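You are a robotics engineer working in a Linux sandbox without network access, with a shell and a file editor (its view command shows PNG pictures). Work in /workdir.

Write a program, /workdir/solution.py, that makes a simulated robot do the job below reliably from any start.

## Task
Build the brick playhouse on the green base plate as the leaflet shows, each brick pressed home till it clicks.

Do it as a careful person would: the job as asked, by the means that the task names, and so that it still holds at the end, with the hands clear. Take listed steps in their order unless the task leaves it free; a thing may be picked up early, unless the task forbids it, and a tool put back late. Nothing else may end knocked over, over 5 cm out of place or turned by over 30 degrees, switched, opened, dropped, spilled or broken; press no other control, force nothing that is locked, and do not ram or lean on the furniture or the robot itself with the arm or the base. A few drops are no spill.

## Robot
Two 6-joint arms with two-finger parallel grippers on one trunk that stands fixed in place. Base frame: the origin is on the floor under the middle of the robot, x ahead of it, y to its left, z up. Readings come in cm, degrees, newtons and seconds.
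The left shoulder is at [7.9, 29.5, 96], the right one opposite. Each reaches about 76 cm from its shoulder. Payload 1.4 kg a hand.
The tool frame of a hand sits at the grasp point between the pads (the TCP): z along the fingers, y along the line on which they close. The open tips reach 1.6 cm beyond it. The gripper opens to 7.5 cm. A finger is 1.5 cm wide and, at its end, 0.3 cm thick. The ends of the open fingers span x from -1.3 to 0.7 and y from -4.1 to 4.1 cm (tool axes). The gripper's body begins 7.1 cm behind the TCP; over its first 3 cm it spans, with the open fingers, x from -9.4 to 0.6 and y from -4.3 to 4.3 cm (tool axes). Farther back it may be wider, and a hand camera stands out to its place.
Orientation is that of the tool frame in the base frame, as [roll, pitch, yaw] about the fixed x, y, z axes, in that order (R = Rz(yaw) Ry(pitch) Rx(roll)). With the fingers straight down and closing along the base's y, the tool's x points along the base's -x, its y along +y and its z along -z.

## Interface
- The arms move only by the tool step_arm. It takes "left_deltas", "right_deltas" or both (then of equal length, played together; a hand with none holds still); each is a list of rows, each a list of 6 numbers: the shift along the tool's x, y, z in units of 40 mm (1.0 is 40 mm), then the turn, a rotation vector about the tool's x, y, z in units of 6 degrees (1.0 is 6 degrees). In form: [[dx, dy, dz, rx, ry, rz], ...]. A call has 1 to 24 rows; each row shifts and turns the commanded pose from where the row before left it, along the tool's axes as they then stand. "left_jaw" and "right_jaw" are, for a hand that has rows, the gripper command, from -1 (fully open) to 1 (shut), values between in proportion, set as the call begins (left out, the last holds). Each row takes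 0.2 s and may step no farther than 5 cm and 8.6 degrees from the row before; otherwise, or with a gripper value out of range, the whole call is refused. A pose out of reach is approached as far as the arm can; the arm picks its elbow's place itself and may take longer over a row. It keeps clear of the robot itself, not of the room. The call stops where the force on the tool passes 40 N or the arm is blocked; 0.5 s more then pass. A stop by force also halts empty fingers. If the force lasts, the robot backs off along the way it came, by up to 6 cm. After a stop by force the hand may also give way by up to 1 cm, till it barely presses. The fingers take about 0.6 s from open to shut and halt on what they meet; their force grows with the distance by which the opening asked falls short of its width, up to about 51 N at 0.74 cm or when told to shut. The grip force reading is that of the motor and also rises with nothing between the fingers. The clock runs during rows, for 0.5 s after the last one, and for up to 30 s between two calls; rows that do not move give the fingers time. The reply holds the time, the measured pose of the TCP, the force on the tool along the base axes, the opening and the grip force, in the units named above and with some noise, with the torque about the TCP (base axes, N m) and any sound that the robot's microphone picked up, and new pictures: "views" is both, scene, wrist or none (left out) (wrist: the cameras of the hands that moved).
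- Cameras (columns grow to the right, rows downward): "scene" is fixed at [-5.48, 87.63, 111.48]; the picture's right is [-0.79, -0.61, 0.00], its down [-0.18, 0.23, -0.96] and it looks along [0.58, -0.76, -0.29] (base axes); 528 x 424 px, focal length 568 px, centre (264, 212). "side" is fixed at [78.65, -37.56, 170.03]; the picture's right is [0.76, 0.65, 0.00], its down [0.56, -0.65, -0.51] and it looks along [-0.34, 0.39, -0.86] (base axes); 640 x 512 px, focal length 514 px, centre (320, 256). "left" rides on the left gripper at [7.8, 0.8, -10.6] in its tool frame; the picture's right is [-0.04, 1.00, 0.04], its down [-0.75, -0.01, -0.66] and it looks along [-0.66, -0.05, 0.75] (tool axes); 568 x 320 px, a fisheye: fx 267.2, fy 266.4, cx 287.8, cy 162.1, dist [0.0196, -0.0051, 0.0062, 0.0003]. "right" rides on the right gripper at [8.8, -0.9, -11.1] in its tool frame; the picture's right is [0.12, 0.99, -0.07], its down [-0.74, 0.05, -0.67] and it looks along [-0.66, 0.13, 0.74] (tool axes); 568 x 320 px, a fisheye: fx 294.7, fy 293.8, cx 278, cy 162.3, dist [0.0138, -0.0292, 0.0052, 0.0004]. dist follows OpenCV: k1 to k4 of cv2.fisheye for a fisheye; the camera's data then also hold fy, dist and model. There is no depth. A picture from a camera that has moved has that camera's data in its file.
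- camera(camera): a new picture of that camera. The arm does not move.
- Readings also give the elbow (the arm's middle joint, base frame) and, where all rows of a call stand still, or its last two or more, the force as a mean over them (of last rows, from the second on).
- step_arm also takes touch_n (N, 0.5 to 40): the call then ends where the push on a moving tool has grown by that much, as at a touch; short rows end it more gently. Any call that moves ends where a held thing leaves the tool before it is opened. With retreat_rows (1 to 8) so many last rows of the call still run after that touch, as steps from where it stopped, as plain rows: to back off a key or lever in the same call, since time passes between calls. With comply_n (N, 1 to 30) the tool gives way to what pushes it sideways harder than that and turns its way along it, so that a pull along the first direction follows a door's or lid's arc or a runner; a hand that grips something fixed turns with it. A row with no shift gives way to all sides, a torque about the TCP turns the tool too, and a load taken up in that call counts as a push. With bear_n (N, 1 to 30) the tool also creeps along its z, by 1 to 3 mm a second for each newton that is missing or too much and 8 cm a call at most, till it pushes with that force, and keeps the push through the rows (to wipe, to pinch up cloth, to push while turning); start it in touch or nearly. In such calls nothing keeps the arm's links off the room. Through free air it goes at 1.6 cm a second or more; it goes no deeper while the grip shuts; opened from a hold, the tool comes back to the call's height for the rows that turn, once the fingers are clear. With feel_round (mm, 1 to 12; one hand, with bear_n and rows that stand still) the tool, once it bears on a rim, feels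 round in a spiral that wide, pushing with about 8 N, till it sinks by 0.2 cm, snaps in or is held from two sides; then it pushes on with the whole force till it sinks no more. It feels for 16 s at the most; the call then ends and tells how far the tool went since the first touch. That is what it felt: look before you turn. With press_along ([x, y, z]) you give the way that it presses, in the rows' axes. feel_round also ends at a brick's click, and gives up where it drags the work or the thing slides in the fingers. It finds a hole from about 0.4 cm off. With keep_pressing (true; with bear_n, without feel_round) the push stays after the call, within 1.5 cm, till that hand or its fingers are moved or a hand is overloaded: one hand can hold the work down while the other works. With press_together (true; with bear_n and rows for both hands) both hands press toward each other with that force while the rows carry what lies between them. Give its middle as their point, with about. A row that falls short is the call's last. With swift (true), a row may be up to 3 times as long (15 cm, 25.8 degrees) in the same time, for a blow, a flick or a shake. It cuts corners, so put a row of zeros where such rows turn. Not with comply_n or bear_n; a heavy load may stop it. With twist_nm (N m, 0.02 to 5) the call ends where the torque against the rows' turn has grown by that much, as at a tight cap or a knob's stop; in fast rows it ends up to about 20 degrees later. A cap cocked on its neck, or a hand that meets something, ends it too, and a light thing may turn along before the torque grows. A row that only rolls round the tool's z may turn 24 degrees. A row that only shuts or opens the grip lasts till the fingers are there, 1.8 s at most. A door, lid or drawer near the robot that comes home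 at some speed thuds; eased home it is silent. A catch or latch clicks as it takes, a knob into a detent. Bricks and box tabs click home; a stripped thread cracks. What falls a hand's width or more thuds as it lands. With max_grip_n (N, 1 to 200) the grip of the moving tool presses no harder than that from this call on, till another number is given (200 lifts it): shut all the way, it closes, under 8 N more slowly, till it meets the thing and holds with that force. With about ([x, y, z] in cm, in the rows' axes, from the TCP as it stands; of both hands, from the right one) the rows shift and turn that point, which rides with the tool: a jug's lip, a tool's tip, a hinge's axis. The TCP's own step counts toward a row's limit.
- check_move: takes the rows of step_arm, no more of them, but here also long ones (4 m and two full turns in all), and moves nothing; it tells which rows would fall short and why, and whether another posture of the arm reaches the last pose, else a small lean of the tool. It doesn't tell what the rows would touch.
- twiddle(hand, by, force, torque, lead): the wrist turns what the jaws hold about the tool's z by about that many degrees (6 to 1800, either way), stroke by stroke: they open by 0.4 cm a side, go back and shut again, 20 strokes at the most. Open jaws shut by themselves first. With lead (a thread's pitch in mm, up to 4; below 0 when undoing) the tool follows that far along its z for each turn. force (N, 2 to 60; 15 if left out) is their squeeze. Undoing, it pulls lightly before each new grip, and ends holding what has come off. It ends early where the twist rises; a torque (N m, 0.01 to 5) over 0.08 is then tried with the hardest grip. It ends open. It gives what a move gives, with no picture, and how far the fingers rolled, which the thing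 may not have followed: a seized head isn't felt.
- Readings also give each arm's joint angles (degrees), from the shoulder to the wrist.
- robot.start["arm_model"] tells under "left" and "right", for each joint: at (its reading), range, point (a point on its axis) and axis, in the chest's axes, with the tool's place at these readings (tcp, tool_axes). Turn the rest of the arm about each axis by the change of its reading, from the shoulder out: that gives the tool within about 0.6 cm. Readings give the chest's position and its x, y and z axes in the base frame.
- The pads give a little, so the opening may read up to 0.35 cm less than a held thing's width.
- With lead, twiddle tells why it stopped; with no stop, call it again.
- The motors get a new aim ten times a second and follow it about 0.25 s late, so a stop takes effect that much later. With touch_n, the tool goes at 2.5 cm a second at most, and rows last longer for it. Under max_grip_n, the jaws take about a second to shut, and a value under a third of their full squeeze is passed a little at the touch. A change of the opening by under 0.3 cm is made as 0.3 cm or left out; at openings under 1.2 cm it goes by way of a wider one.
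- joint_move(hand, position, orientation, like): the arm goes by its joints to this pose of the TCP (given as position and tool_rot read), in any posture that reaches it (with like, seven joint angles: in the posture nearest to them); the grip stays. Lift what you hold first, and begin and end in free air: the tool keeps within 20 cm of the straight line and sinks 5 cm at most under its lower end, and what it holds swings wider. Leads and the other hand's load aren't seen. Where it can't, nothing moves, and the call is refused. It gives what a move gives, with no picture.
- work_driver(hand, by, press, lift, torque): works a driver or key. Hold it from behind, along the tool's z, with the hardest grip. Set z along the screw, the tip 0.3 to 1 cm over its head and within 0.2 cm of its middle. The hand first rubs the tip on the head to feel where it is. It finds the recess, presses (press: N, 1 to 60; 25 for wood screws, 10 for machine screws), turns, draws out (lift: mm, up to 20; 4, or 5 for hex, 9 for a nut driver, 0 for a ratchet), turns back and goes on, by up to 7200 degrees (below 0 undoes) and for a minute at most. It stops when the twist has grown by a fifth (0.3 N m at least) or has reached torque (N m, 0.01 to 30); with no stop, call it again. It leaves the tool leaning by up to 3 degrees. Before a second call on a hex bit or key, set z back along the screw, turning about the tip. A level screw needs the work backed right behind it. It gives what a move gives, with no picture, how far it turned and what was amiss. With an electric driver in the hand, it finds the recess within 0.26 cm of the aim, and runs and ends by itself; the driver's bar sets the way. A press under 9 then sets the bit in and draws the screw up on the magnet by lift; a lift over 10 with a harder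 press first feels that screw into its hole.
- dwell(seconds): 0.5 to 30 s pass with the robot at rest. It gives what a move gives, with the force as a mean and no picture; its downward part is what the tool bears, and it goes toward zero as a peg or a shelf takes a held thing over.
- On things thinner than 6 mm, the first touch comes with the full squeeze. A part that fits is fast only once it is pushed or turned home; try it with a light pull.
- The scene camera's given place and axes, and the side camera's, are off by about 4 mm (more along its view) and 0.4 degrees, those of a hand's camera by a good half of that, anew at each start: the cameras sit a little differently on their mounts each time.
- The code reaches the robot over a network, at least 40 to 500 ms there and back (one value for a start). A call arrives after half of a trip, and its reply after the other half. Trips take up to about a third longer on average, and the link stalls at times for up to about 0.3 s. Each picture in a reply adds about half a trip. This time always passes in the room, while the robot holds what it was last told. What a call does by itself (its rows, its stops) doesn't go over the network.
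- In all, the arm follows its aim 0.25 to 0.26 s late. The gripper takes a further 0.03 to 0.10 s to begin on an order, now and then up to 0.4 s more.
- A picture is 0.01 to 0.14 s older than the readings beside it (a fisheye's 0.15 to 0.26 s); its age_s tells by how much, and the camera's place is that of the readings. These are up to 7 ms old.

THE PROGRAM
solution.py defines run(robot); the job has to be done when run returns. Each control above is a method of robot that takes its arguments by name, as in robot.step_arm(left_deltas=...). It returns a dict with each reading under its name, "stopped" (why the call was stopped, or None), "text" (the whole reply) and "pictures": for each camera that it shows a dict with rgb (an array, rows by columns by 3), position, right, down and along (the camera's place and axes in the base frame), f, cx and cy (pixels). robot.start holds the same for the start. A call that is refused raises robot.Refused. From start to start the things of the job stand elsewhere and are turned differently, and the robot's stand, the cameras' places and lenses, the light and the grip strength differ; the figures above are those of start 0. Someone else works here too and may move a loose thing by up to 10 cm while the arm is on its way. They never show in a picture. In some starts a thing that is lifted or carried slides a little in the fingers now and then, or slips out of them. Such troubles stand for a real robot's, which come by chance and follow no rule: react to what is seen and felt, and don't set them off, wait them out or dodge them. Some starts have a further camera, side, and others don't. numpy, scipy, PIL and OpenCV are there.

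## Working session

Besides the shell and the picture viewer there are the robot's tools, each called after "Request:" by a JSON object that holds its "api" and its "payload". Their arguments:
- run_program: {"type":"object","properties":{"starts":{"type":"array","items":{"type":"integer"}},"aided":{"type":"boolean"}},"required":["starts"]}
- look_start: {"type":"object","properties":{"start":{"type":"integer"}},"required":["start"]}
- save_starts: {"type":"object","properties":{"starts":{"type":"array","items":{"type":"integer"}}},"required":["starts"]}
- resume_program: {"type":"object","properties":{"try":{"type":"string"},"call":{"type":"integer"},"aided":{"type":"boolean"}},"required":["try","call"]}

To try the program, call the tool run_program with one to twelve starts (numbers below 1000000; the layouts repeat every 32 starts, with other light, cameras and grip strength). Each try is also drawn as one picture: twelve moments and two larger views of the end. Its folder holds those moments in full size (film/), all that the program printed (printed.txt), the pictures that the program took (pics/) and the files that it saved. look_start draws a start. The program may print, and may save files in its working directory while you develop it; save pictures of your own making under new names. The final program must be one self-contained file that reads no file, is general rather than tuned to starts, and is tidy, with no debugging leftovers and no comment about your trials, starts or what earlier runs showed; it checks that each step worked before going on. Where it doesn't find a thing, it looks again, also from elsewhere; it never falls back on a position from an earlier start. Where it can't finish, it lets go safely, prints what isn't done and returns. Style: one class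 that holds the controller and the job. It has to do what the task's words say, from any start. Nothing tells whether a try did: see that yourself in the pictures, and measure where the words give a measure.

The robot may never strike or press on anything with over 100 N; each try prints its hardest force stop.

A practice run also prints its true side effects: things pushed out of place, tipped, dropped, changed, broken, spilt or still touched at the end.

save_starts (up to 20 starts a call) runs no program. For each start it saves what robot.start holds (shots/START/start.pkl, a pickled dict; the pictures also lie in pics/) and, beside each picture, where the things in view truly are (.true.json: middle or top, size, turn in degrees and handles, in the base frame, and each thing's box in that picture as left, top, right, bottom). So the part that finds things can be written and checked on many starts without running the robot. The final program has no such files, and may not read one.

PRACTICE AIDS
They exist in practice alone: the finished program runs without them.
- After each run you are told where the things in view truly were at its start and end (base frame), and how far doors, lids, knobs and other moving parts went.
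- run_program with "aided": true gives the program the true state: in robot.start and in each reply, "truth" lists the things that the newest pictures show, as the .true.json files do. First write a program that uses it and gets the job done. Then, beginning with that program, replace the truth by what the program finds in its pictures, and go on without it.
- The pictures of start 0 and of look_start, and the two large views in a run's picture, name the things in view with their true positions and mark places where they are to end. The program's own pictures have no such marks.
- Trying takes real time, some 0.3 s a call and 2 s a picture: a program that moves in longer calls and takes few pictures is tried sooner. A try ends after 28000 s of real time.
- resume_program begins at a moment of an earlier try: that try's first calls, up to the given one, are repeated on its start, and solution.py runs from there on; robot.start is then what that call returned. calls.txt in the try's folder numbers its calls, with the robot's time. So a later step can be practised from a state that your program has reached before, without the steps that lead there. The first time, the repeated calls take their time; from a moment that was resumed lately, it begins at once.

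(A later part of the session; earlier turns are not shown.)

```bash
cd /workdir; cat > /tmp/t11.py <<'EOF'
import glob,cv2,numpy as np
best=[]
for d in sorted(glob.glob('runs/045*')):
    P=sorted(glob.glob(d+'/pics/*t.png'))[:40]
    sc=[]
    for p in P:
        im=cv2.imread(p); f=im.astype(int)
        w=((f.min(2)>150)&(f.max(2)-f.min(2)<40))[:200]
        e=cv2.Canny(im[:200],80,160)>0
        sc.append(((cv2.dilate(w.view('u1'),np.ones((3,3)))>0)&e).sum())
    best.append((max(sc),P[int(np.argmax(sc))]))
best.sort(reverse=True); print(best[:4])
ims=[cv2.resize(cv2.imread(p),None,fx=1.15,fy=1.15,interpolation=cv2.INTER_CUBIC) for _,p in best[:4]]
cv2.imwrite('v/a.png',np.vstack([np.hstack(ims[:2]),np.hstack(ims[2:])]))
EOF
python /tmp/t11.py; ls runs | head -20
```

```text
[(np.int64(4815), 'runs/045_start382/pics/070_left.png'), (np.int64(4672), 'runs/045_start379/pics/026_right.png'), (np.int64(4204), 'runs/045_start386/pics/037_left.png'), (np.int64(3762), 'runs/045_start380/pics/071_left.png')]
003_start0
004_start3
005_start35
006_start12
006_start14
006_start5
007_start5
008_start5
009_start5
010_start5
011_start5
012_start19
012_start26
012_start6
013_start5
014_start5
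015_start5
016_start5
017_start5
019_start5
```

View /workdir/v/a.png

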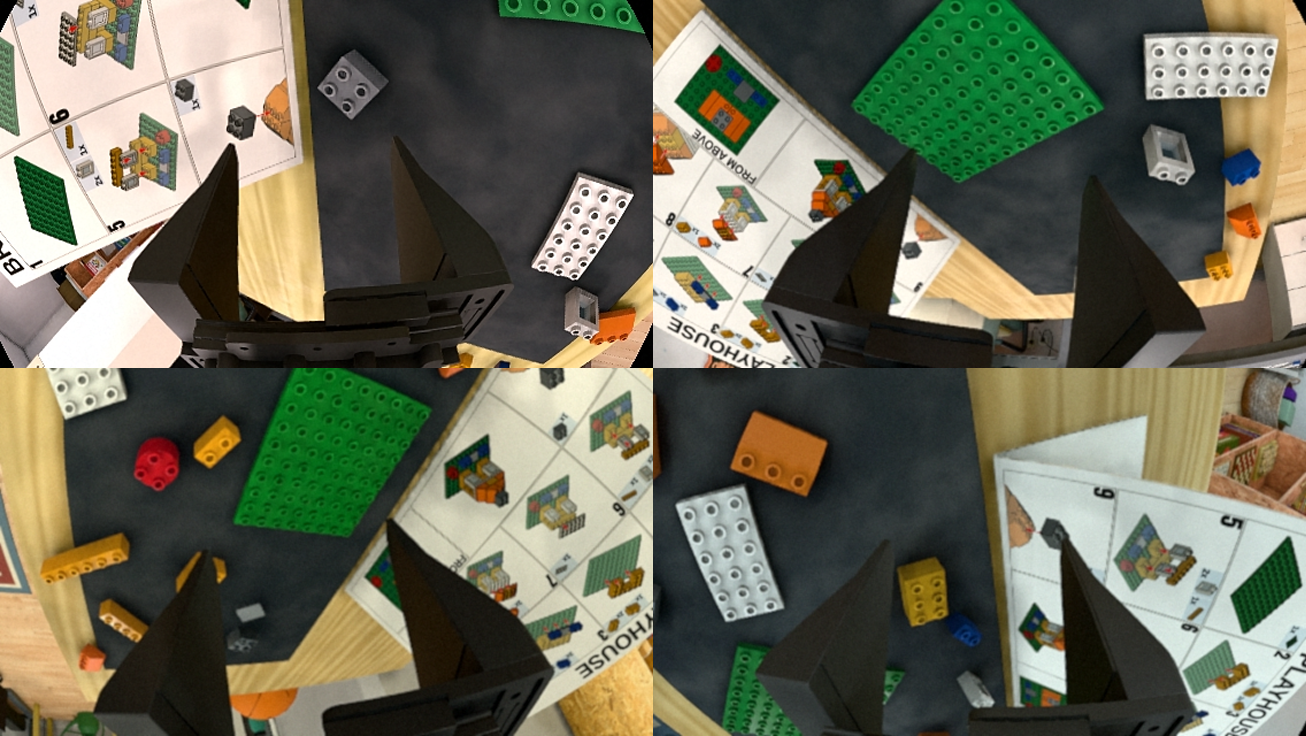

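Request:
{"api": "run_program", "payload": {"starts": [389,390,391,392,393,394,395,396,397,398,399,400]}}

```text
start 389: the program ran to its end; ended at 1204 s after 535 calls; force stops 0; side effects: none; picture: runs/046_start389/film.png
truly, at the start (base frame, cm): green base plate middle [42.1, 5.0, 74.7], turned -90.0 degrees; yellow two-by-three brick middle [45.8, 40.3, 75.4], turned -121.0 degrees; yellow two-by-three brick middle [30.4, -4.8, 75.4], turned 169.0 degrees; yellow one-by-two brick middle [40.2, 43.0, 75.4], turned -54.0 degrees; grey two-by-two building tile middle [50.1, -22.4, 74.5], turned -177.0 degrees; blue one-by-two brick middle [30.0, 38.8, 75.4], turned 171.0 degrees; blue one-by-two brick middle [32.2, 8.4, 75.4], turned 155.0 degrees; yellow one-by-six brick middle [30.1, -36.1, 75.4], turned 7.0 degrees; red round brick middle [26.6, -25.5, 75.4], turned 116.0 degrees; yellow one-by-six brick middle [31.0, -13.8, 75.4], turned 82.0 degrees; white one-by-two window frame middle [30.9, 31.3, 76.3], turned 91.0 degrees; white one-by-two window frame middle [45.4, -10.0, 76.3], turned 35.0 degrees; white three-by-six building plate middle [35.0, 22.5, 74.7], turned 82.0 degrees; yellow two-by-three brick middle [38.7, -47.4, 74.5], turned 88.0 degrees; orange two-by-three sloped brick middle [26.8, -11.5, 75.4], turned 171.0 degrees; orange two-by-three sloped brick middle [44.6, -36.1, 75.4], turned -54.0 degrees
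truly, at the end (base frame, cm): green base plate middle [40.9, 5.1, 74.7], turned -87.0 degrees; yellow two-by-three brick middle [38.8, 0.2, 76.0], turned -177.0 degrees; yellow two-by-three brick middle [38.4, 6.6, 76.0], turned -177.0 degrees; yellow one-by-two brick middle [37.0, 3.3, 76.0], turned 93.0 degrees; grey two-by-two building tile middle [44.2, 3.7, 75.2], turned -87.0 degrees; blue one-by-two brick middle [44.8, 7.0, 76.0], turned 93.0 degrees; blue one-by-two brick middle [45.2, 0.6, 76.0], turned 93.0 degrees; yellow one-by-six brick middle [37.0, 3.3, 79.9], turned 93.0 degrees; red round brick middle [43.7, 11.7, 76.0], turned 93.0 degrees; yellow one-by-six brick middle [37.0, 3.3, 77.9], turned 93.0 degrees; white one-by-two window frame middle [40.4, 0.3, 78.9], turned 93.0 degrees; white one-by-two window frame middle [40.0, 6.7, 78.9], turned 93.0 degrees; white three-by-six building plate middle [38.6, 3.4, 81.1], turned 93.0 degrees; yellow two-by-three brick middle [38.6, 3.4, 82.4], turned -177.0 degrees; orange two-by-three sloped brick middle [38.5, 5.0, 84.3], turned 93.0 degrees; orange two-by-three sloped brick middle [38.4, 6.6, 82.4], turned 93.0 degrees
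The playhouse is built.

start 390: the program ran to its end; ended at 1653 s after 798 calls; force stops 2, the hardest at 50 N; side effects: none; picture: runs/046_start390/film.png
truly, at the start (base frame, cm): green base plate middle [65.6, -12.5, 76.1], turned -78.0 degrees; yellow two-by-three brick middle [64.6, 33.5, 76.5], turned -40.0 degrees; yellow two-by-three brick middle [62.9, 17.9, 76.8], turned 95.0 degrees; yellow one-by-two brick middle [54.9, 27.1, 76.8], turned -139.0 degrees; grey two-by-two building tile middle [57.8, -32.6, 75.9], turned 88.0 degrees; blue one-by-two brick middle [60.7, 30.8, 76.8], turned -67.0 degrees; blue one-by-two brick middle [43.5, -10.1, 76.8], turned -96.0 degrees; yellow one-by-six brick middle [40.9, -39.1, 76.8], turned -169.0 degrees; red round brick middle [58.1, -38.5, 76.8], turned -96.0 degrees; yellow one-by-six brick middle [48.2, -26.7, 76.8], turned -100.0 degrees; white one-by-two window frame middle [49.1, 19.2, 77.7], turned 48.0 degrees; white one-by-two window frame middle [51.9, -25.8, 77.7], turned -95.0 degrees; white three-by-six building plate middle [44.3, -1.2, 76.1], turned -169.0 degrees; yellow two-by-three brick middle [42.1, -27.3, 76.8], turned -33.0 degrees; orange two-by-three sloped brick middle [63.0, -46.9, 76.8], turned 31.0 degrees; orange two-by-three sloped brick middle [44.6, -53.0, 76.3], turned -171.0 degrees
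truly, at the end (base frame, cm): green base plate middle [50.3, -10.1, 76.1], turned -95.0 degrees; yellow two-by-three brick middle [48.1, -8.3, 77.4], turned -5.0 degrees; yellow two-by-three brick middle [47.8, -11.5, 83.8], turned -5.0 degrees; yellow one-by-two brick middle [46.2, -11.3, 77.4], turned 85.0 degrees; grey two-by-two building tile middle [53.4, -12.0, 76.5], turned 85.0 degrees; blue one-by-two brick middle [54.5, -8.8, 77.4], turned 85.0 degrees; blue one-by-two brick middle [53.9, -15.2, 77.4], turned -95.0 degrees; yellow one-by-six brick middle [46.2, -11.3, 79.3], turned -95.0 degrees; red round brick middle [54.1, -4.0, 77.4], turned -95.0 degrees; yellow one-by-six brick middle [46.2, -11.3, 81.2], turned -95.0 degrees; white one-by-two window frame middle [49.7, -8.4, 80.3], turned 85.0 degrees; white one-by-two window frame middle [49.1, -14.8, 80.3], turned -95.0 degrees; white three-by-six building plate middle [47.8, -11.5, 82.5], turned 85.0 degrees; yellow two-by-three brick middle [47.5, -14.6, 77.4], turned -5.0 degrees; orange two-by-three sloped brick middle [47.9, -9.9, 85.7], turned 85.0 degrees; orange two-by-three sloped brick middle [47.7, -13.0, 85.7], turned -95.0 degrees
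step 1: the base plate has not come along; trying again
step 1: the grey tile is not where it was; trying again
step 1: the base plate has not come along; trying again
The playhouse is built.

start 391: the program ran to its end; ended at 1552 s after 709 calls; force stops 0; side effects: none; picture: runs/046_start391/film.png
truly, at the start (base frame, cm): green base plate middle [56.6, -9.4, 76.3], turned -136.0 degrees; yellow two-by-three brick middle [36.6, 16.3, 76.9], turned -166.0 degrees; yellow two-by-three brick middle [45.6, 19.1, 76.9], turned -71.0 degrees; yellow one-by-two brick middle [48.5, 25.7, 76.9], turned -13.0 degrees; grey two-by-two building tile middle [66.5, -31.4, 76.1], turned 169.0 degrees; blue one-by-two brick middle [44.9, 29.5, 76.9], turned 37.0 degrees; blue one-by-two brick middle [45.5, -1.3, 76.9], turned -60.0 degrees; yellow one-by-six brick middle [45.7, -47.2, 76.9], turned -132.0 degrees; red round brick middle [61.2, -40.4, 76.9], turned 87.0 degrees; yellow one-by-six brick middle [59.5, -26.0, 76.9], turned 119.0 degrees; white one-by-two window frame middle [54.9, 26.3, 77.9], turned 114.0 degrees; white one-by-two window frame middle [41.8, -14.6, 77.9], turned -146.0 degrees; white three-by-six building plate middle [45.7, 7.1, 76.3], turned -176.0 degrees; yellow two-by-three brick middle [40.9, -29.8, 76.9], turned 163.0 degrees; orange two-by-three sloped brick middle [56.2, -48.7, 76.9], turned 17.0 degrees; orange two-by-three sloped brick middle [42.5, -40.5, 76.9], turned -59.0 degrees
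truly, at the end (base frame, cm): green base plate middle [45.2, -2.6, 76.3], turned -86.0 degrees; yellow two-by-three brick middle [42.7, -1.2, 77.6], turned -177.0 degrees; yellow two-by-three brick middle [42.9, -4.4, 84.0], turned 3.0 degrees; yellow one-by-two brick middle [41.3, -4.5, 77.6], turned 93.0 degrees; grey two-by-two building tile middle [48.5, -4.0, 76.7], turned -87.0 degrees; blue one-by-two brick middle [49.1, -0.8, 77.6], turned -87.0 degrees; blue one-by-two brick middle [49.5, -7.2, 77.6], turned -87.0 degrees; yellow one-by-six brick middle [41.3, -4.5, 79.5], turned -87.0 degrees; red round brick middle [48.0, 4.0, 77.6], turned -176.0 degrees; yellow one-by-six brick middle [41.3, -4.5, 81.4], turned 93.0 degrees; white one-by-two window frame middle [44.3, -1.1, 80.4], turned 93.0 degrees; white one-by-two window frame middle [44.7, -7.5, 80.4], turned -87.0 degrees; white three-by-six building plate middle [42.9, -4.4, 82.7], turned 93.0 degrees; yellow two-by-three brick middle [43.1, -7.6, 77.6], turned -177.0 degrees; orange two-by-three sloped brick middle [42.7, -1.2, 84.0], turned 93.0 degrees; orange two-by-three sloped brick middle [43.1, -7.6, 84.0], turned -87.0 degrees
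step 1: the base plate has been moved; trying again
The playhouse is built.

start 392: the program ran to its end; ended at 1753 s after 736 calls; force stops 3, the hardest at 43 N; side effects: none; picture: runs/046_start392/film.png
truly, at the start (base frame, cm): green base plate middle [52.8, 3.3, 76.0], turned -110.0 degrees; yellow two-by-three brick middle [59.3, -27.3, 76.6], turned -109.0 degrees; yellow two-by-three brick middle [59.2, 32.8, 76.6], turned 144.0 degrees; yellow one-by-two brick middle [54.9, 44.6, 76.6], turned -66.0 degrees; grey two-by-two building tile middle [35.0, -15.7, 75.4], turned -110.0 degrees; blue one-by-two brick middle [45.7, 53.8, 75.7], turned 37.0 degrees; blue one-by-two brick middle [37.0, 24.9, 75.7], turned 6.0 degrees; yellow one-by-six brick middle [34.3, -19.9, 76.4], turned 179.0 degrees; red round brick middle [54.6, -41.0, 75.7], turned -128.0 degrees; yellow one-by-six brick middle [46.6, -11.7, 76.6], turned -11.0 degrees; white one-by-two window frame middle [45.5, 36.5, 77.6], turned -78.0 degrees; white one-by-two window frame middle [41.3, 11.3, 77.6], turned -18.0 degrees; white three-by-six building plate middle [50.4, 25.2, 76.0], turned 81.0 degrees; yellow two-by-three brick middle [41.5, -29.7, 76.6], turned -111.0 degrees; orange two-by-three sloped brick middle [58.5, -10.9, 76.6], turned 42.0 degrees; orange two-by-three sloped brick middle [57.7, 40.2, 76.6], turned 125.0 degrees
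truly, at the end (base frame, cm): green base plate middle [45.3, -0.2, 76.0], turned -92.0 degrees; yellow two-by-three brick middle [42.8, -1.7, 83.7], turned -2.0 degrees; yellow two-by-three brick middle [42.9, 1.5, 77.3], turned 178.0 degrees; yellow one-by-two brick middle [41.2, -1.6, 77.3], turned 88.0 degrees; grey two-by-two building tile middle [48.4, -1.9, 76.4], turned 178.0 degrees; blue one-by-two brick middle [49.3, 1.3, 77.3], turned -92.0 degrees; blue one-by-two brick middle [49.1, -5.1, 77.3], turned 88.0 degrees; yellow one-by-six brick middle [41.2, -1.6, 81.1], turned -92.0 degrees; red round brick middle [48.7, 6.1, 77.3], turned 88.0 degrees; yellow one-by-six brick middle [41.2, -1.6, 79.2], turned 88.0 degrees; white one-by-two window frame middle [44.3, -4.9, 80.1], turned -92.0 degrees; white one-by-two window frame middle [44.5, 1.5, 80.1], turned -92.0 degrees; white three-by-six building plate middle [42.8, -1.7, 82.4], turned 88.0 degrees; yellow two-by-three brick middle [42.7, -4.9, 77.3], turned -2.0 degrees; orange two-by-three sloped brick middle [42.9, -0.1, 85.6], turned 88.0 degrees; orange two-by-three sloped brick middle [42.7, -3.3, 85.6], turned -92.0 degrees
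The playhouse is built.

start 393: the program ran to its end; ended at 1335 s after 554 calls; force stops 1, the hardest at 40 N; side effects: none; picture: runs/046_start393/film.png
truly, at the start (base frame, cm): green base plate middle [54.0, 6.8, 74.8], turned -91.0 degrees; yellow two-by-three brick middle [50.9, 40.0, 75.5], turned -8.0 degrees; yellow two-by-three brick middle [48.7, 31.6, 75.5], turned -67.0 degrees; yellow one-by-two brick middle [39.7, 40.3, 75.5], turned -6.0 degrees; grey two-by-two building tile middle [29.1, -16.7, 73.7], turned 84.0 degrees; blue one-by-two brick middle [39.6, 43.6, 75.5], turned -171.0 degrees; blue one-by-two brick middle [39.6, 15.2, 75.5], turned -57.0 degrees; yellow one-by-six brick middle [36.8, -28.0, 75.5], turned 91.0 degrees; red round brick middle [42.6, -21.3, 75.5], turned 74.0 degrees; yellow one-by-six brick middle [39.7, -13.2, 75.5], turned -23.0 degrees; white one-by-two window frame middle [30.5, 33.5, 75.5], turned 59.0 degrees; white one-by-two window frame middle [51.7, 18.6, 76.4], turned 15.0 degrees; white three-by-six building plate middle [43.3, 22.9, 74.8], turned -67.0 degrees; yellow two-by-three brick middle [52.2, -14.6, 75.5], turned 19.0 degrees; orange two-by-three sloped brick middle [51.1, -29.7, 75.5], turned 111.0 degrees; orange two-by-three sloped brick middle [47.4, -43.6, 74.6], turned -47.0 degrees
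truly, at the end (base frame, cm): green base plate middle [44.9, 2.1, 74.8], turned -126.0 degrees; yellow two-by-three brick middle [40.1, -0.4, 76.1], turned 144.0 degrees; yellow two-by-three brick middle [43.9, 4.8, 76.1], turned -36.0 degrees; yellow one-by-two brick middle [40.7, 3.2, 76.1], turned 54.0 degrees; grey two-by-two building tile middle [46.6, -1.0, 75.3], turned 144.0 degrees; blue one-by-two brick middle [45.3, -4.1, 76.1], turned -126.0 degrees; blue one-by-two brick middle [49.1, 1.1, 76.1], turned -126.0 degrees; yellow one-by-six brick middle [40.7, 3.2, 80.0], turned -126.0 degrees; red round brick middle [51.2, 5.4, 76.1], turned 144.0 degrees; yellow one-by-six brick middle [40.7, 3.2, 78.1], turned 54.0 degrees; white one-by-two window frame middle [45.2, 3.9, 79.0], turned 54.0 degrees; white one-by-two window frame middle [41.4, -1.3, 79.0], turned 54.0 degrees; white three-by-six building plate middle [42.0, 2.2, 81.3], turned 54.0 degrees; yellow two-by-three brick middle [42.0, 2.2, 82.5], turned 144.0 degrees; orange two-by-three sloped brick middle [43.9, 4.8, 82.5], turned 54.0 degrees; orange two-by-three sloped brick middle [43.0, 3.5, 84.5], turned 54.0 degrees
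The playhouse is built.

start 394: the program ran to its end; ended at 1187 s after 540 calls; force stops 0; side effects: none; picture: runs/046_start394/film.png
truly, at the start (base frame, cm): green base plate middle [51.2, 3.1, 74.7], turned -97.0 degrees; yellow two-by-three brick middle [50.7, 39.9, 75.3], turned 160.0 degrees; yellow two-by-three brick middle [49.0, 32.3, 75.3], turned 94.0 degrees; yellow one-by-two brick middle [33.6, 40.6, 75.3], turned 141.0 degrees; grey two-by-two building tile middle [53.8, -35.7, 74.4], turned 49.0 degrees; blue one-by-two brick middle [44.2, 37.3, 75.3], turned -120.0 degrees; blue one-by-two brick middle [31.7, 23.8, 75.3], turned 50.0 degrees; yellow one-by-six brick middle [42.8, -26.5, 75.3], turned -67.0 degrees; red round brick middle [36.4, -36.4, 75.3], turned 107.0 degrees; yellow one-by-six brick middle [34.4, -15.6, 75.3], turned 115.0 degrees; white one-by-two window frame middle [34.4, 32.9, 76.3], turned 161.0 degrees; white one-by-two window frame middle [33.5, 16.7, 76.3], turned -124.0 degrees; white three-by-six building plate middle [43.5, 21.2, 74.7], turned 99.0 degrees; yellow two-by-three brick middle [52.7, -17.0, 75.3], turned 151.0 degrees; orange two-by-three sloped brick middle [50.7, -28.7, 75.3], turned -162.0 degrees; orange two-by-three sloped brick middle [52.5, -48.0, 74.4], turned -138.0 degrees
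truly, at the end (base frame, cm): green base plate middle [44.1, 1.4, 74.7], turned -122.0 degrees; yellow two-by-three brick middle [39.6, -1.5, 75.9], turned -32.0 degrees; yellow two-by-three brick middle [42.9, 4.0, 75.9], turned 148.0 degrees; yellow one-by-two brick middle [39.9, 2.1, 75.9], turned 58.0 degrees; grey two-by-two building tile middle [46.0, -1.7, 75.1], turned 58.0 degrees; blue one-by-two brick middle [45.0, -4.8, 75.9], turned -122.0 degrees; blue one-by-two brick middle [48.4, 0.6, 75.9], turned 58.0 degrees; yellow one-by-six brick middle [39.9, 2.1, 77.9], turned 58.0 degrees; red round brick middle [50.2, 5.1, 75.9], turned 58.0 degrees; yellow one-by-six brick middle [39.9, 2.1, 79.8], turned 58.0 degrees; white one-by-two window frame middle [44.3, 3.2, 78.8], turned 58.0 degrees; white one-by-two window frame middle [40.9, -2.3, 78.8], turned -122.0 degrees; white three-by-six building plate middle [41.3, 1.3, 81.1], turned -122.0 degrees; yellow two-by-three brick middle [41.2, 1.3, 82.3], turned -32.0 degrees; orange two-by-three sloped brick middle [42.1, 2.6, 84.3], turned 58.0 degrees; orange two-by-three sloped brick middle [40.4, -0.1, 84.3], turned -122.0 degrees
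The playhouse is built.

start 395: the program ran to its end; ended at 1632 s after 698 calls; force stops 0; side effects: none; picture: runs/046_start395/film.png
truly, at the start (base frame, cm): green base plate middle [46.0, 9.7, 74.4], turned 3.0 degrees; yellow two-by-three brick middle [38.2, 50.2, 74.7], turned -19.0 degrees; yellow two-by-three brick middle [52.5, 35.1, 75.1], turned -178.0 degrees; yellow one-by-two brick middle [51.3, 49.6, 75.1], turned 111.0 degrees; grey two-by-two building tile middle [32.5, -13.0, 73.3], turned 108.0 degrees; blue one-by-two brick middle [41.3, 55.7, 74.2], turned 109.0 degrees; blue one-by-two brick middle [66.0, 17.6, 75.1], turned -176.0 degrees; yellow one-by-six brick middle [39.3, -28.0, 75.1], turned 64.0 degrees; red round brick middle [57.1, -25.6, 75.1], turned 3.0 degrees; yellow one-by-six brick middle [41.4, -11.8, 75.1], turned 21.0 degrees; white one-by-two window frame middle [42.3, 36.5, 76.0], turned 77.0 degrees; white one-by-two window frame middle [34.9, 24.3, 75.1], turned -25.0 degrees; white three-by-six building plate middle [51.4, 28.1, 74.4], turned 25.0 degrees; yellow two-by-three brick middle [52.6, -33.8, 75.1], turned 96.0 degrees; orange two-by-three sloped brick middle [58.5, 45.9, 75.1], turned 79.0 degrees; orange two-by-three sloped brick middle [45.0, -36.4, 74.7], turned -152.0 degrees
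truly, at the end (base frame, cm): green base plate middle [45.4, 10.2, 74.4], turned 3.0 degrees; yellow two-by-three brick middle [46.9, 12.7, 75.7], turned -87.0 degrees; yellow two-by-three brick middle [40.5, 12.4, 75.7], turned 93.0 degrees; yellow one-by-two brick middle [43.6, 14.1, 75.7], turned 3.0 degrees; grey two-by-two building tile middle [43.9, 6.9, 74.9], turned -177.0 degrees; blue one-by-two brick middle [40.8, 6.0, 75.7], turned 3.0 degrees; blue one-by-two brick middle [47.2, 6.3, 75.7], turned -177.0 degrees; yellow one-by-six brick middle [43.6, 14.1, 79.6], turned -177.0 degrees; red round brick middle [51.9, 7.4, 75.7], turned -87.0 degrees; yellow one-by-six brick middle [43.6, 14.1, 77.6], turned -177.0 degrees; white one-by-two window frame middle [46.9, 11.1, 78.6], turned 3.0 degrees; white one-by-two window frame middle [40.5, 10.8, 78.6], turned -177.0 degrees; white three-by-six building plate middle [43.7, 12.6, 80.9], turned 3.0 degrees; yellow two-by-three brick middle [43.7, 12.6, 82.1], turned -87.0 degrees; orange two-by-three sloped brick middle [40.5, 12.4, 82.1], turned -177.0 degrees; orange two-by-three sloped brick middle [42.1, 12.5, 84.1], turned -177.0 degrees
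step 5: the white window does not go onto its studs; trying again
The playhouse is built.

start 396: the program ran to its end; ended at 1048 s after 466 calls; force stops 0; side effects: none; picture: runs/046_start396/film.png
truly, at the start (base frame, cm): green base plate middle [37.8, 2.5, 75.1], turned 172.0 degrees; yellow two-by-three brick middle [48.7, 17.7, 75.7], turned -120.0 degrees; yellow two-by-three brick middle [29.8, 33.8, 75.7], turned -128.0 degrees; yellow one-by-two brick middle [46.3, 46.3, 75.7], turned -44.0 degrees; grey two-by-two building tile middle [44.0, -20.0, 74.9], turned -107.0 degrees; blue one-by-two brick middle [31.6, 44.2, 75.7], turned 173.0 degrees; blue one-by-two brick middle [46.5, 24.3, 75.7], turned -92.0 degrees; yellow one-by-six brick middle [36.3, -37.1, 75.7], turned -115.0 degrees; red round brick middle [54.0, -27.2, 75.7], turned -114.0 degrees; yellow one-by-six brick middle [36.9, -14.5, 75.7], turned 69.0 degrees; white one-by-two window frame middle [47.1, 35.9, 76.7], turned 84.0 degrees; white one-by-two window frame middle [31.3, 18.2, 76.7], turned -131.0 degrees; white three-by-six building plate middle [39.5, 18.6, 75.1], turned 92.0 degrees; yellow two-by-three brick middle [45.1, 42.3, 75.7], turned -173.0 degrees; orange two-by-three sloped brick middle [40.4, 33.6, 75.7], turned 79.0 degrees; orange two-by-three sloped brick middle [30.2, -28.6, 75.3], turned -80.0 degrees
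truly, at the end (base frame, cm): green base plate middle [37.9, 2.4, 75.1], turned 172.0 degrees; yellow two-by-three brick middle [36.6, 5.0, 82.8], turned 82.0 degrees; yellow two-by-three brick middle [39.8, 4.5, 76.4], turned -98.0 degrees; yellow one-by-two brick middle [36.9, 6.6, 76.4], turned 172.0 degrees; grey two-by-two building tile middle [35.9, -0.6, 75.5], turned -8.0 degrees; blue one-by-two brick middle [38.9, -1.8, 76.4], turned 172.0 degrees; blue one-by-two brick middle [32.6, -0.9, 76.4], turned 172.0 degrees; yellow one-by-six brick middle [36.9, 6.6, 80.2], turned 172.0 degrees; red round brick middle [43.8, -1.7, 76.4], turned 172.0 degrees; yellow one-by-six brick middle [36.9, 6.6, 78.3], turned -8.0 degrees; white one-by-two window frame middle [33.2, 3.9, 79.2], turned -8.0 degrees; white one-by-two window frame middle [39.6, 3.0, 79.2], turned 172.0 degrees; white three-by-six building plate middle [36.6, 5.0, 81.5], turned -8.0 degrees; yellow two-by-three brick middle [33.5, 5.4, 76.4], turned 82.0 degrees; orange two-by-three sloped brick middle [39.8, 4.5, 82.8], turned -8.0 degrees; orange two-by-three sloped brick middle [33.5, 5.4, 82.8], turned 172.0 degrees
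step 9: more pops than clicks were heard, so the bricks there were pressed again
The playhouse is built.

start 397: the program ran to its end; ended at 1491 s after 656 calls; force stops 0; side effects: none; picture: runs/046_start397/film.png
truly, at the start (base frame, cm): green base plate middle [44.6, -18.0, 76.1], turned -1.0 degrees; yellow two-by-three brick middle [58.7, -23.1, 76.7], turned 68.0 degrees; yellow two-by-three brick middle [52.6, 15.6, 76.7], turned -150.0 degrees; yellow one-by-two brick middle [48.2, 33.7, 75.8], turned 145.0 degrees; grey two-by-two building tile middle [39.5, -37.8, 75.9], turned 30.0 degrees; blue one-by-two brick middle [37.4, 24.8, 76.7], turned -159.0 degrees; blue one-by-two brick middle [31.4, -11.1, 76.7], turned 134.0 degrees; yellow one-by-six brick middle [50.6, -49.9, 76.7], turned -141.0 degrees; red round brick middle [38.6, -46.5, 76.7], turned 155.0 degrees; yellow one-by-six brick middle [33.5, -29.4, 76.7], turned 89.0 degrees; white one-by-two window frame middle [36.6, 19.0, 77.7], turned -54.0 degrees; white one-by-two window frame middle [49.5, 1.0, 77.7], turned 168.0 degrees; white three-by-six building plate middle [38.4, 4.4, 76.1], turned -65.0 degrees; yellow two-by-three brick middle [43.8, 14.8, 76.7], turned 45.0 degrees; orange two-by-three sloped brick middle [57.7, -30.5, 76.7], turned 77.0 degrees; orange two-by-three sloped brick middle [26.6, -46.0, 76.4], turned -159.0 degrees
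truly, at the end (base frame, cm): green base plate middle [39.6, -8.2, 76.1], turned 79.0 degrees; yellow two-by-three brick middle [37.0, -9.4, 83.8], turned 170.0 degrees; yellow two-by-three brick middle [36.4, -12.5, 77.3], turned 170.0 degrees; yellow one-by-two brick middle [35.4, -9.1, 77.3], turned 80.0 degrees; grey two-by-two building tile middle [42.5, -10.4, 76.5], turned -10.0 degrees; blue one-by-two brick middle [43.9, -7.4, 77.4], turned 80.0 degrees; blue one-by-two brick middle [42.7, -13.7, 77.4], turned 79.0 degrees; yellow one-by-six brick middle [35.4, -9.1, 81.2], turned -100.0 degrees; red round brick middle [44.0, -2.5, 77.4], turned 169.0 degrees; yellow one-by-six brick middle [35.4, -9.1, 79.3], turned 80.0 degrees; white one-by-two window frame middle [38.0, -12.8, 80.2], turned 79.0 degrees; white one-by-two window frame middle [39.2, -6.5, 80.2], turned -100.0 degrees; white three-by-six building plate middle [37.0, -9.4, 82.5], turned -101.0 degrees; yellow two-by-three brick middle [37.6, -6.2, 77.3], turned -11.0 degrees; orange two-by-three sloped brick middle [36.7, -10.9, 85.7], turned -101.0 degrees; orange two-by-three sloped brick middle [36.4, -12.5, 83.8], turned -101.0 degrees
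step 3: the grey tile is not where it was; trying again
step 5: the white window does not go onto its studs; trying again
The playhouse is built.

start 398: the program ran to its end; ended at 1055 s after 478 calls; force stops 0; side effects: none; picture: runs/046_start398/film.png
truly, at the start (base frame, cm): green base plate middle [41.0, 1.6, 75.1], turned 168.0 degrees; yellow two-by-three brick middle [42.9, 42.6, 75.7], turned 112.0 degrees; yellow two-by-three brick middle [40.7, -16.0, 75.7], turned -138.0 degrees; yellow one-by-two brick middle [33.4, 48.1, 74.8], turned -144.0 degrees; grey two-by-two building tile middle [44.1, -42.2, 74.5], turned -125.0 degrees; blue one-by-two brick middle [37.8, 49.6, 74.8], turned -89.0 degrees; blue one-by-two brick middle [54.5, 14.8, 75.7], turned -126.0 degrees; yellow one-by-six brick middle [51.9, -23.9, 75.7], turned -94.0 degrees; red round brick middle [32.2, -29.9, 75.7], turned 95.0 degrees; yellow one-by-six brick middle [35.1, -16.7, 75.7], turned -123.0 degrees; white one-by-two window frame middle [25.9, 35.9, 76.7], turned 67.0 degrees; white one-by-two window frame middle [28.7, 17.3, 76.7], turned 76.0 degrees; white three-by-six building plate middle [37.6, 20.1, 75.1], turned 133.0 degrees; yellow two-by-three brick middle [46.4, -28.8, 75.7], turned -65.0 degrees; orange two-by-three sloped brick middle [35.0, 32.3, 75.7], turned 136.0 degrees; orange two-by-three sloped brick middle [46.8, 21.6, 75.7], turned 172.0 degrees
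truly, at the end (base frame, cm): green base plate middle [40.9, 1.3, 75.1], turned 166.0 degrees; yellow two-by-three brick middle [36.8, 4.8, 76.4], turned 76.0 degrees; yellow two-by-three brick middle [39.9, 4.0, 82.8], turned -104.0 degrees; yellow one-by-two brick middle [40.3, 5.5, 76.4], turned -14.0 degrees; grey two-by-two building tile middle [38.5, -1.4, 75.5], turned 166.0 degrees; blue one-by-two brick middle [35.2, -1.4, 76.4], turned 166.0 degrees; blue one-by-two brick middle [41.4, -3.0, 76.4], turned 166.0 degrees; yellow one-by-six brick middle [40.3, 5.5, 78.3], turned 166.0 degrees; red round brick middle [46.3, -3.4, 76.4], turned 166.0 degrees; yellow one-by-six brick middle [40.3, 5.5, 80.2], turned 166.0 degrees; white one-by-two window frame middle [42.6, 1.7, 79.3], turned -14.0 degrees; white one-by-two window frame middle [36.4, 3.2, 79.3], turned -14.0 degrees; white three-by-six building plate middle [39.9, 4.0, 81.5], turned 166.0 degrees; yellow two-by-three brick middle [43.0, 3.2, 76.4], turned -104.0 degrees; orange two-by-three sloped brick middle [36.8, 4.8, 82.8], turned 166.0 degrees; orange two-by-three sloped brick middle [38.3, 4.4, 84.7], turned 166.0 degrees
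The playhouse is built.

start 399: the program ran to its end; ended at 1543 s after 682 calls; force stops 0; side effects: none; picture: runs/046_start399/film.png
truly, at the start (base frame, cm): green base plate middle [46.2, -1.3, 75.0], turned -13.0 degrees; yellow two-by-three brick middle [52.9, 33.2, 75.3], turned 148.0 degrees; yellow two-by-three brick middle [35.1, 18.3, 75.6], turned 152.0 degrees; yellow one-by-two brick middle [39.5, -12.8, 75.6], turned 44.0 degrees; grey two-by-two building tile middle [56.8, -42.4, 74.8], turned -20.0 degrees; blue one-by-two brick middle [42.9, 31.2, 75.6], turned 17.0 degrees; blue one-by-two brick middle [49.1, 25.4, 75.6], turned -137.0 degrees; yellow one-by-six brick middle [33.7, -46.6, 75.6], turned 9.0 degrees; red round brick middle [55.3, -24.6, 75.6], turned 170.0 degrees; yellow one-by-six brick middle [38.0, -29.5, 75.6], turned -172.0 degrees; white one-by-two window frame middle [31.5, 24.4, 75.7], turned -32.0 degrees; white one-by-two window frame middle [58.2, -5.2, 76.6], turned 128.0 degrees; white three-by-six building plate middle [33.7, 7.7, 75.0], turned -69.0 degrees; yellow two-by-three brick middle [44.7, 18.6, 75.6], turned 113.0 degrees; orange two-by-three sloped brick middle [31.8, -26.2, 75.5], turned -84.0 degrees; orange two-by-three sloped brick middle [32.5, -38.7, 75.6], turned 27.0 degrees
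truly, at the end (base frame, cm): green base plate middle [45.3, -0.5, 75.0], turned -13.0 degrees; yellow two-by-three brick middle [47.4, 1.5, 76.3], turned 77.0 degrees; yellow two-by-three brick middle [44.3, 2.2, 82.7], turned 77.0 degrees; yellow one-by-two brick middle [44.6, 3.8, 76.3], turned -13.0 degrees; grey two-by-two building tile middle [43.0, -3.2, 75.4], turned 167.0 degrees; blue one-by-two brick middle [46.0, -4.7, 76.3], turned 167.0 degrees; blue one-by-two brick middle [39.7, -3.3, 76.3], turned 167.0 degrees; yellow one-by-six brick middle [44.7, 3.8, 80.1], turned 167.0 degrees; red round brick middle [50.8, -5.1, 76.3], turned 77.0 degrees; yellow one-by-six brick middle [44.6, 3.8, 78.2], turned 167.0 degrees; white one-by-two window frame middle [40.8, 1.4, 79.2], turned 167.0 degrees; white one-by-two window frame middle [47.0, -0.1, 79.1], turned 167.0 degrees; white three-by-six building plate middle [44.3, 2.2, 81.4], turned 167.0 degrees; yellow two-by-three brick middle [41.2, 2.9, 76.3], turned 77.0 degrees; orange two-by-three sloped brick middle [42.7, 2.6, 84.6], turned 167.0 degrees; orange two-by-three sloped brick middle [47.4, 1.5, 82.7], turned -13.0 degrees
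step 5: there is no way to grip the yellow 1x6 brick; trying again
step 8: the pictures of the orange slope do not agree; trying again
step 8: the pictures of the orange slope do not agree; trying again
The playhouse is built.

start 400: the program ran to its end; ended at 1126 s after 550 calls; force stops 0; side effects: none; picture: runs/046_start400/film.png
truly, at the start (base frame, cm): green base plate middle [51.7, -3.1, 76.0], turned 119.0 degrees; yellow two-by-three brick middle [37.6, 25.1, 76.7], turned 8.0 degrees; yellow two-by-three brick middle [32.5, 2.6, 76.7], turned -68.0 degrees; yellow one-by-two brick middle [32.7, 35.5, 76.7], turned 157.0 degrees; grey two-by-two building tile middle [49.4, -36.6, 75.8], turned 178.0 degrees; blue one-by-two brick middle [30.8, 45.0, 75.8], turned 49.0 degrees; blue one-by-two brick middle [28.2, -0.9, 75.8], turned 128.0 degrees; yellow one-by-six brick middle [33.6, -33.2, 76.7], turned -39.0 degrees; red round brick middle [56.3, -31.4, 76.7], turned -107.0 degrees; yellow one-by-six brick middle [37.9, -20.5, 76.7], turned -124.0 degrees; white one-by-two window frame middle [27.2, 29.4, 76.7], turned -84.0 degrees; white one-by-two window frame middle [46.8, 19.8, 77.6], turned -39.0 degrees; white three-by-six building plate middle [37.3, 16.7, 76.0], turned -7.0 degrees; yellow two-by-three brick middle [54.6, -17.1, 76.7], turned 112.0 degrees; orange two-by-three sloped brick middle [48.2, -29.4, 76.7], turned -156.0 degrees; orange two-by-three sloped brick middle [47.6, -46.2, 76.3], turned -118.0 degrees
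truly, at the end (base frame, cm): green base plate middle [44.2, 0.2, 76.0], turned 57.0 degrees; yellow two-by-three brick middle [39.6, -2.5, 77.3], turned -33.0 degrees; yellow two-by-three brick middle [43.1, 2.8, 77.3], turned -33.0 degrees; yellow one-by-two brick middle [40.0, 1.0, 77.3], turned 57.0 degrees; grey two-by-two building tile middle [46.0, -2.9, 76.4], turned 57.0 degrees; blue one-by-two brick middle [48.5, -0.7, 77.3], turned 57.0 degrees; blue one-by-two brick middle [45.0, -6.0, 77.3], turned -123.0 degrees; yellow one-by-six brick middle [40.0, 1.0, 81.1], turned 57.0 degrees; red round brick middle [50.4, 3.8, 77.3], turned 147.0 degrees; yellow one-by-six brick middle [40.0, 1.0, 79.2], turned -123.0 degrees; white one-by-two window frame middle [44.4, 2.0, 80.2], turned 57.0 degrees; white one-by-two window frame middle [40.9, -3.4, 80.2], turned -123.0 degrees; white three-by-six building plate middle [41.4, 0.1, 82.4], turned 57.0 degrees; yellow two-by-three brick middle [41.4, 0.1, 83.7], turned 147.0 degrees; orange two-by-three sloped brick middle [42.2, 1.5, 85.6], turned 57.0 degrees; orange two-by-three sloped brick middle [43.1, 2.8, 83.7], turned 57.0 degrees
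step 8: more pops than clicks were heard, so the bricks there were pressed again
The playhouse is built.
```

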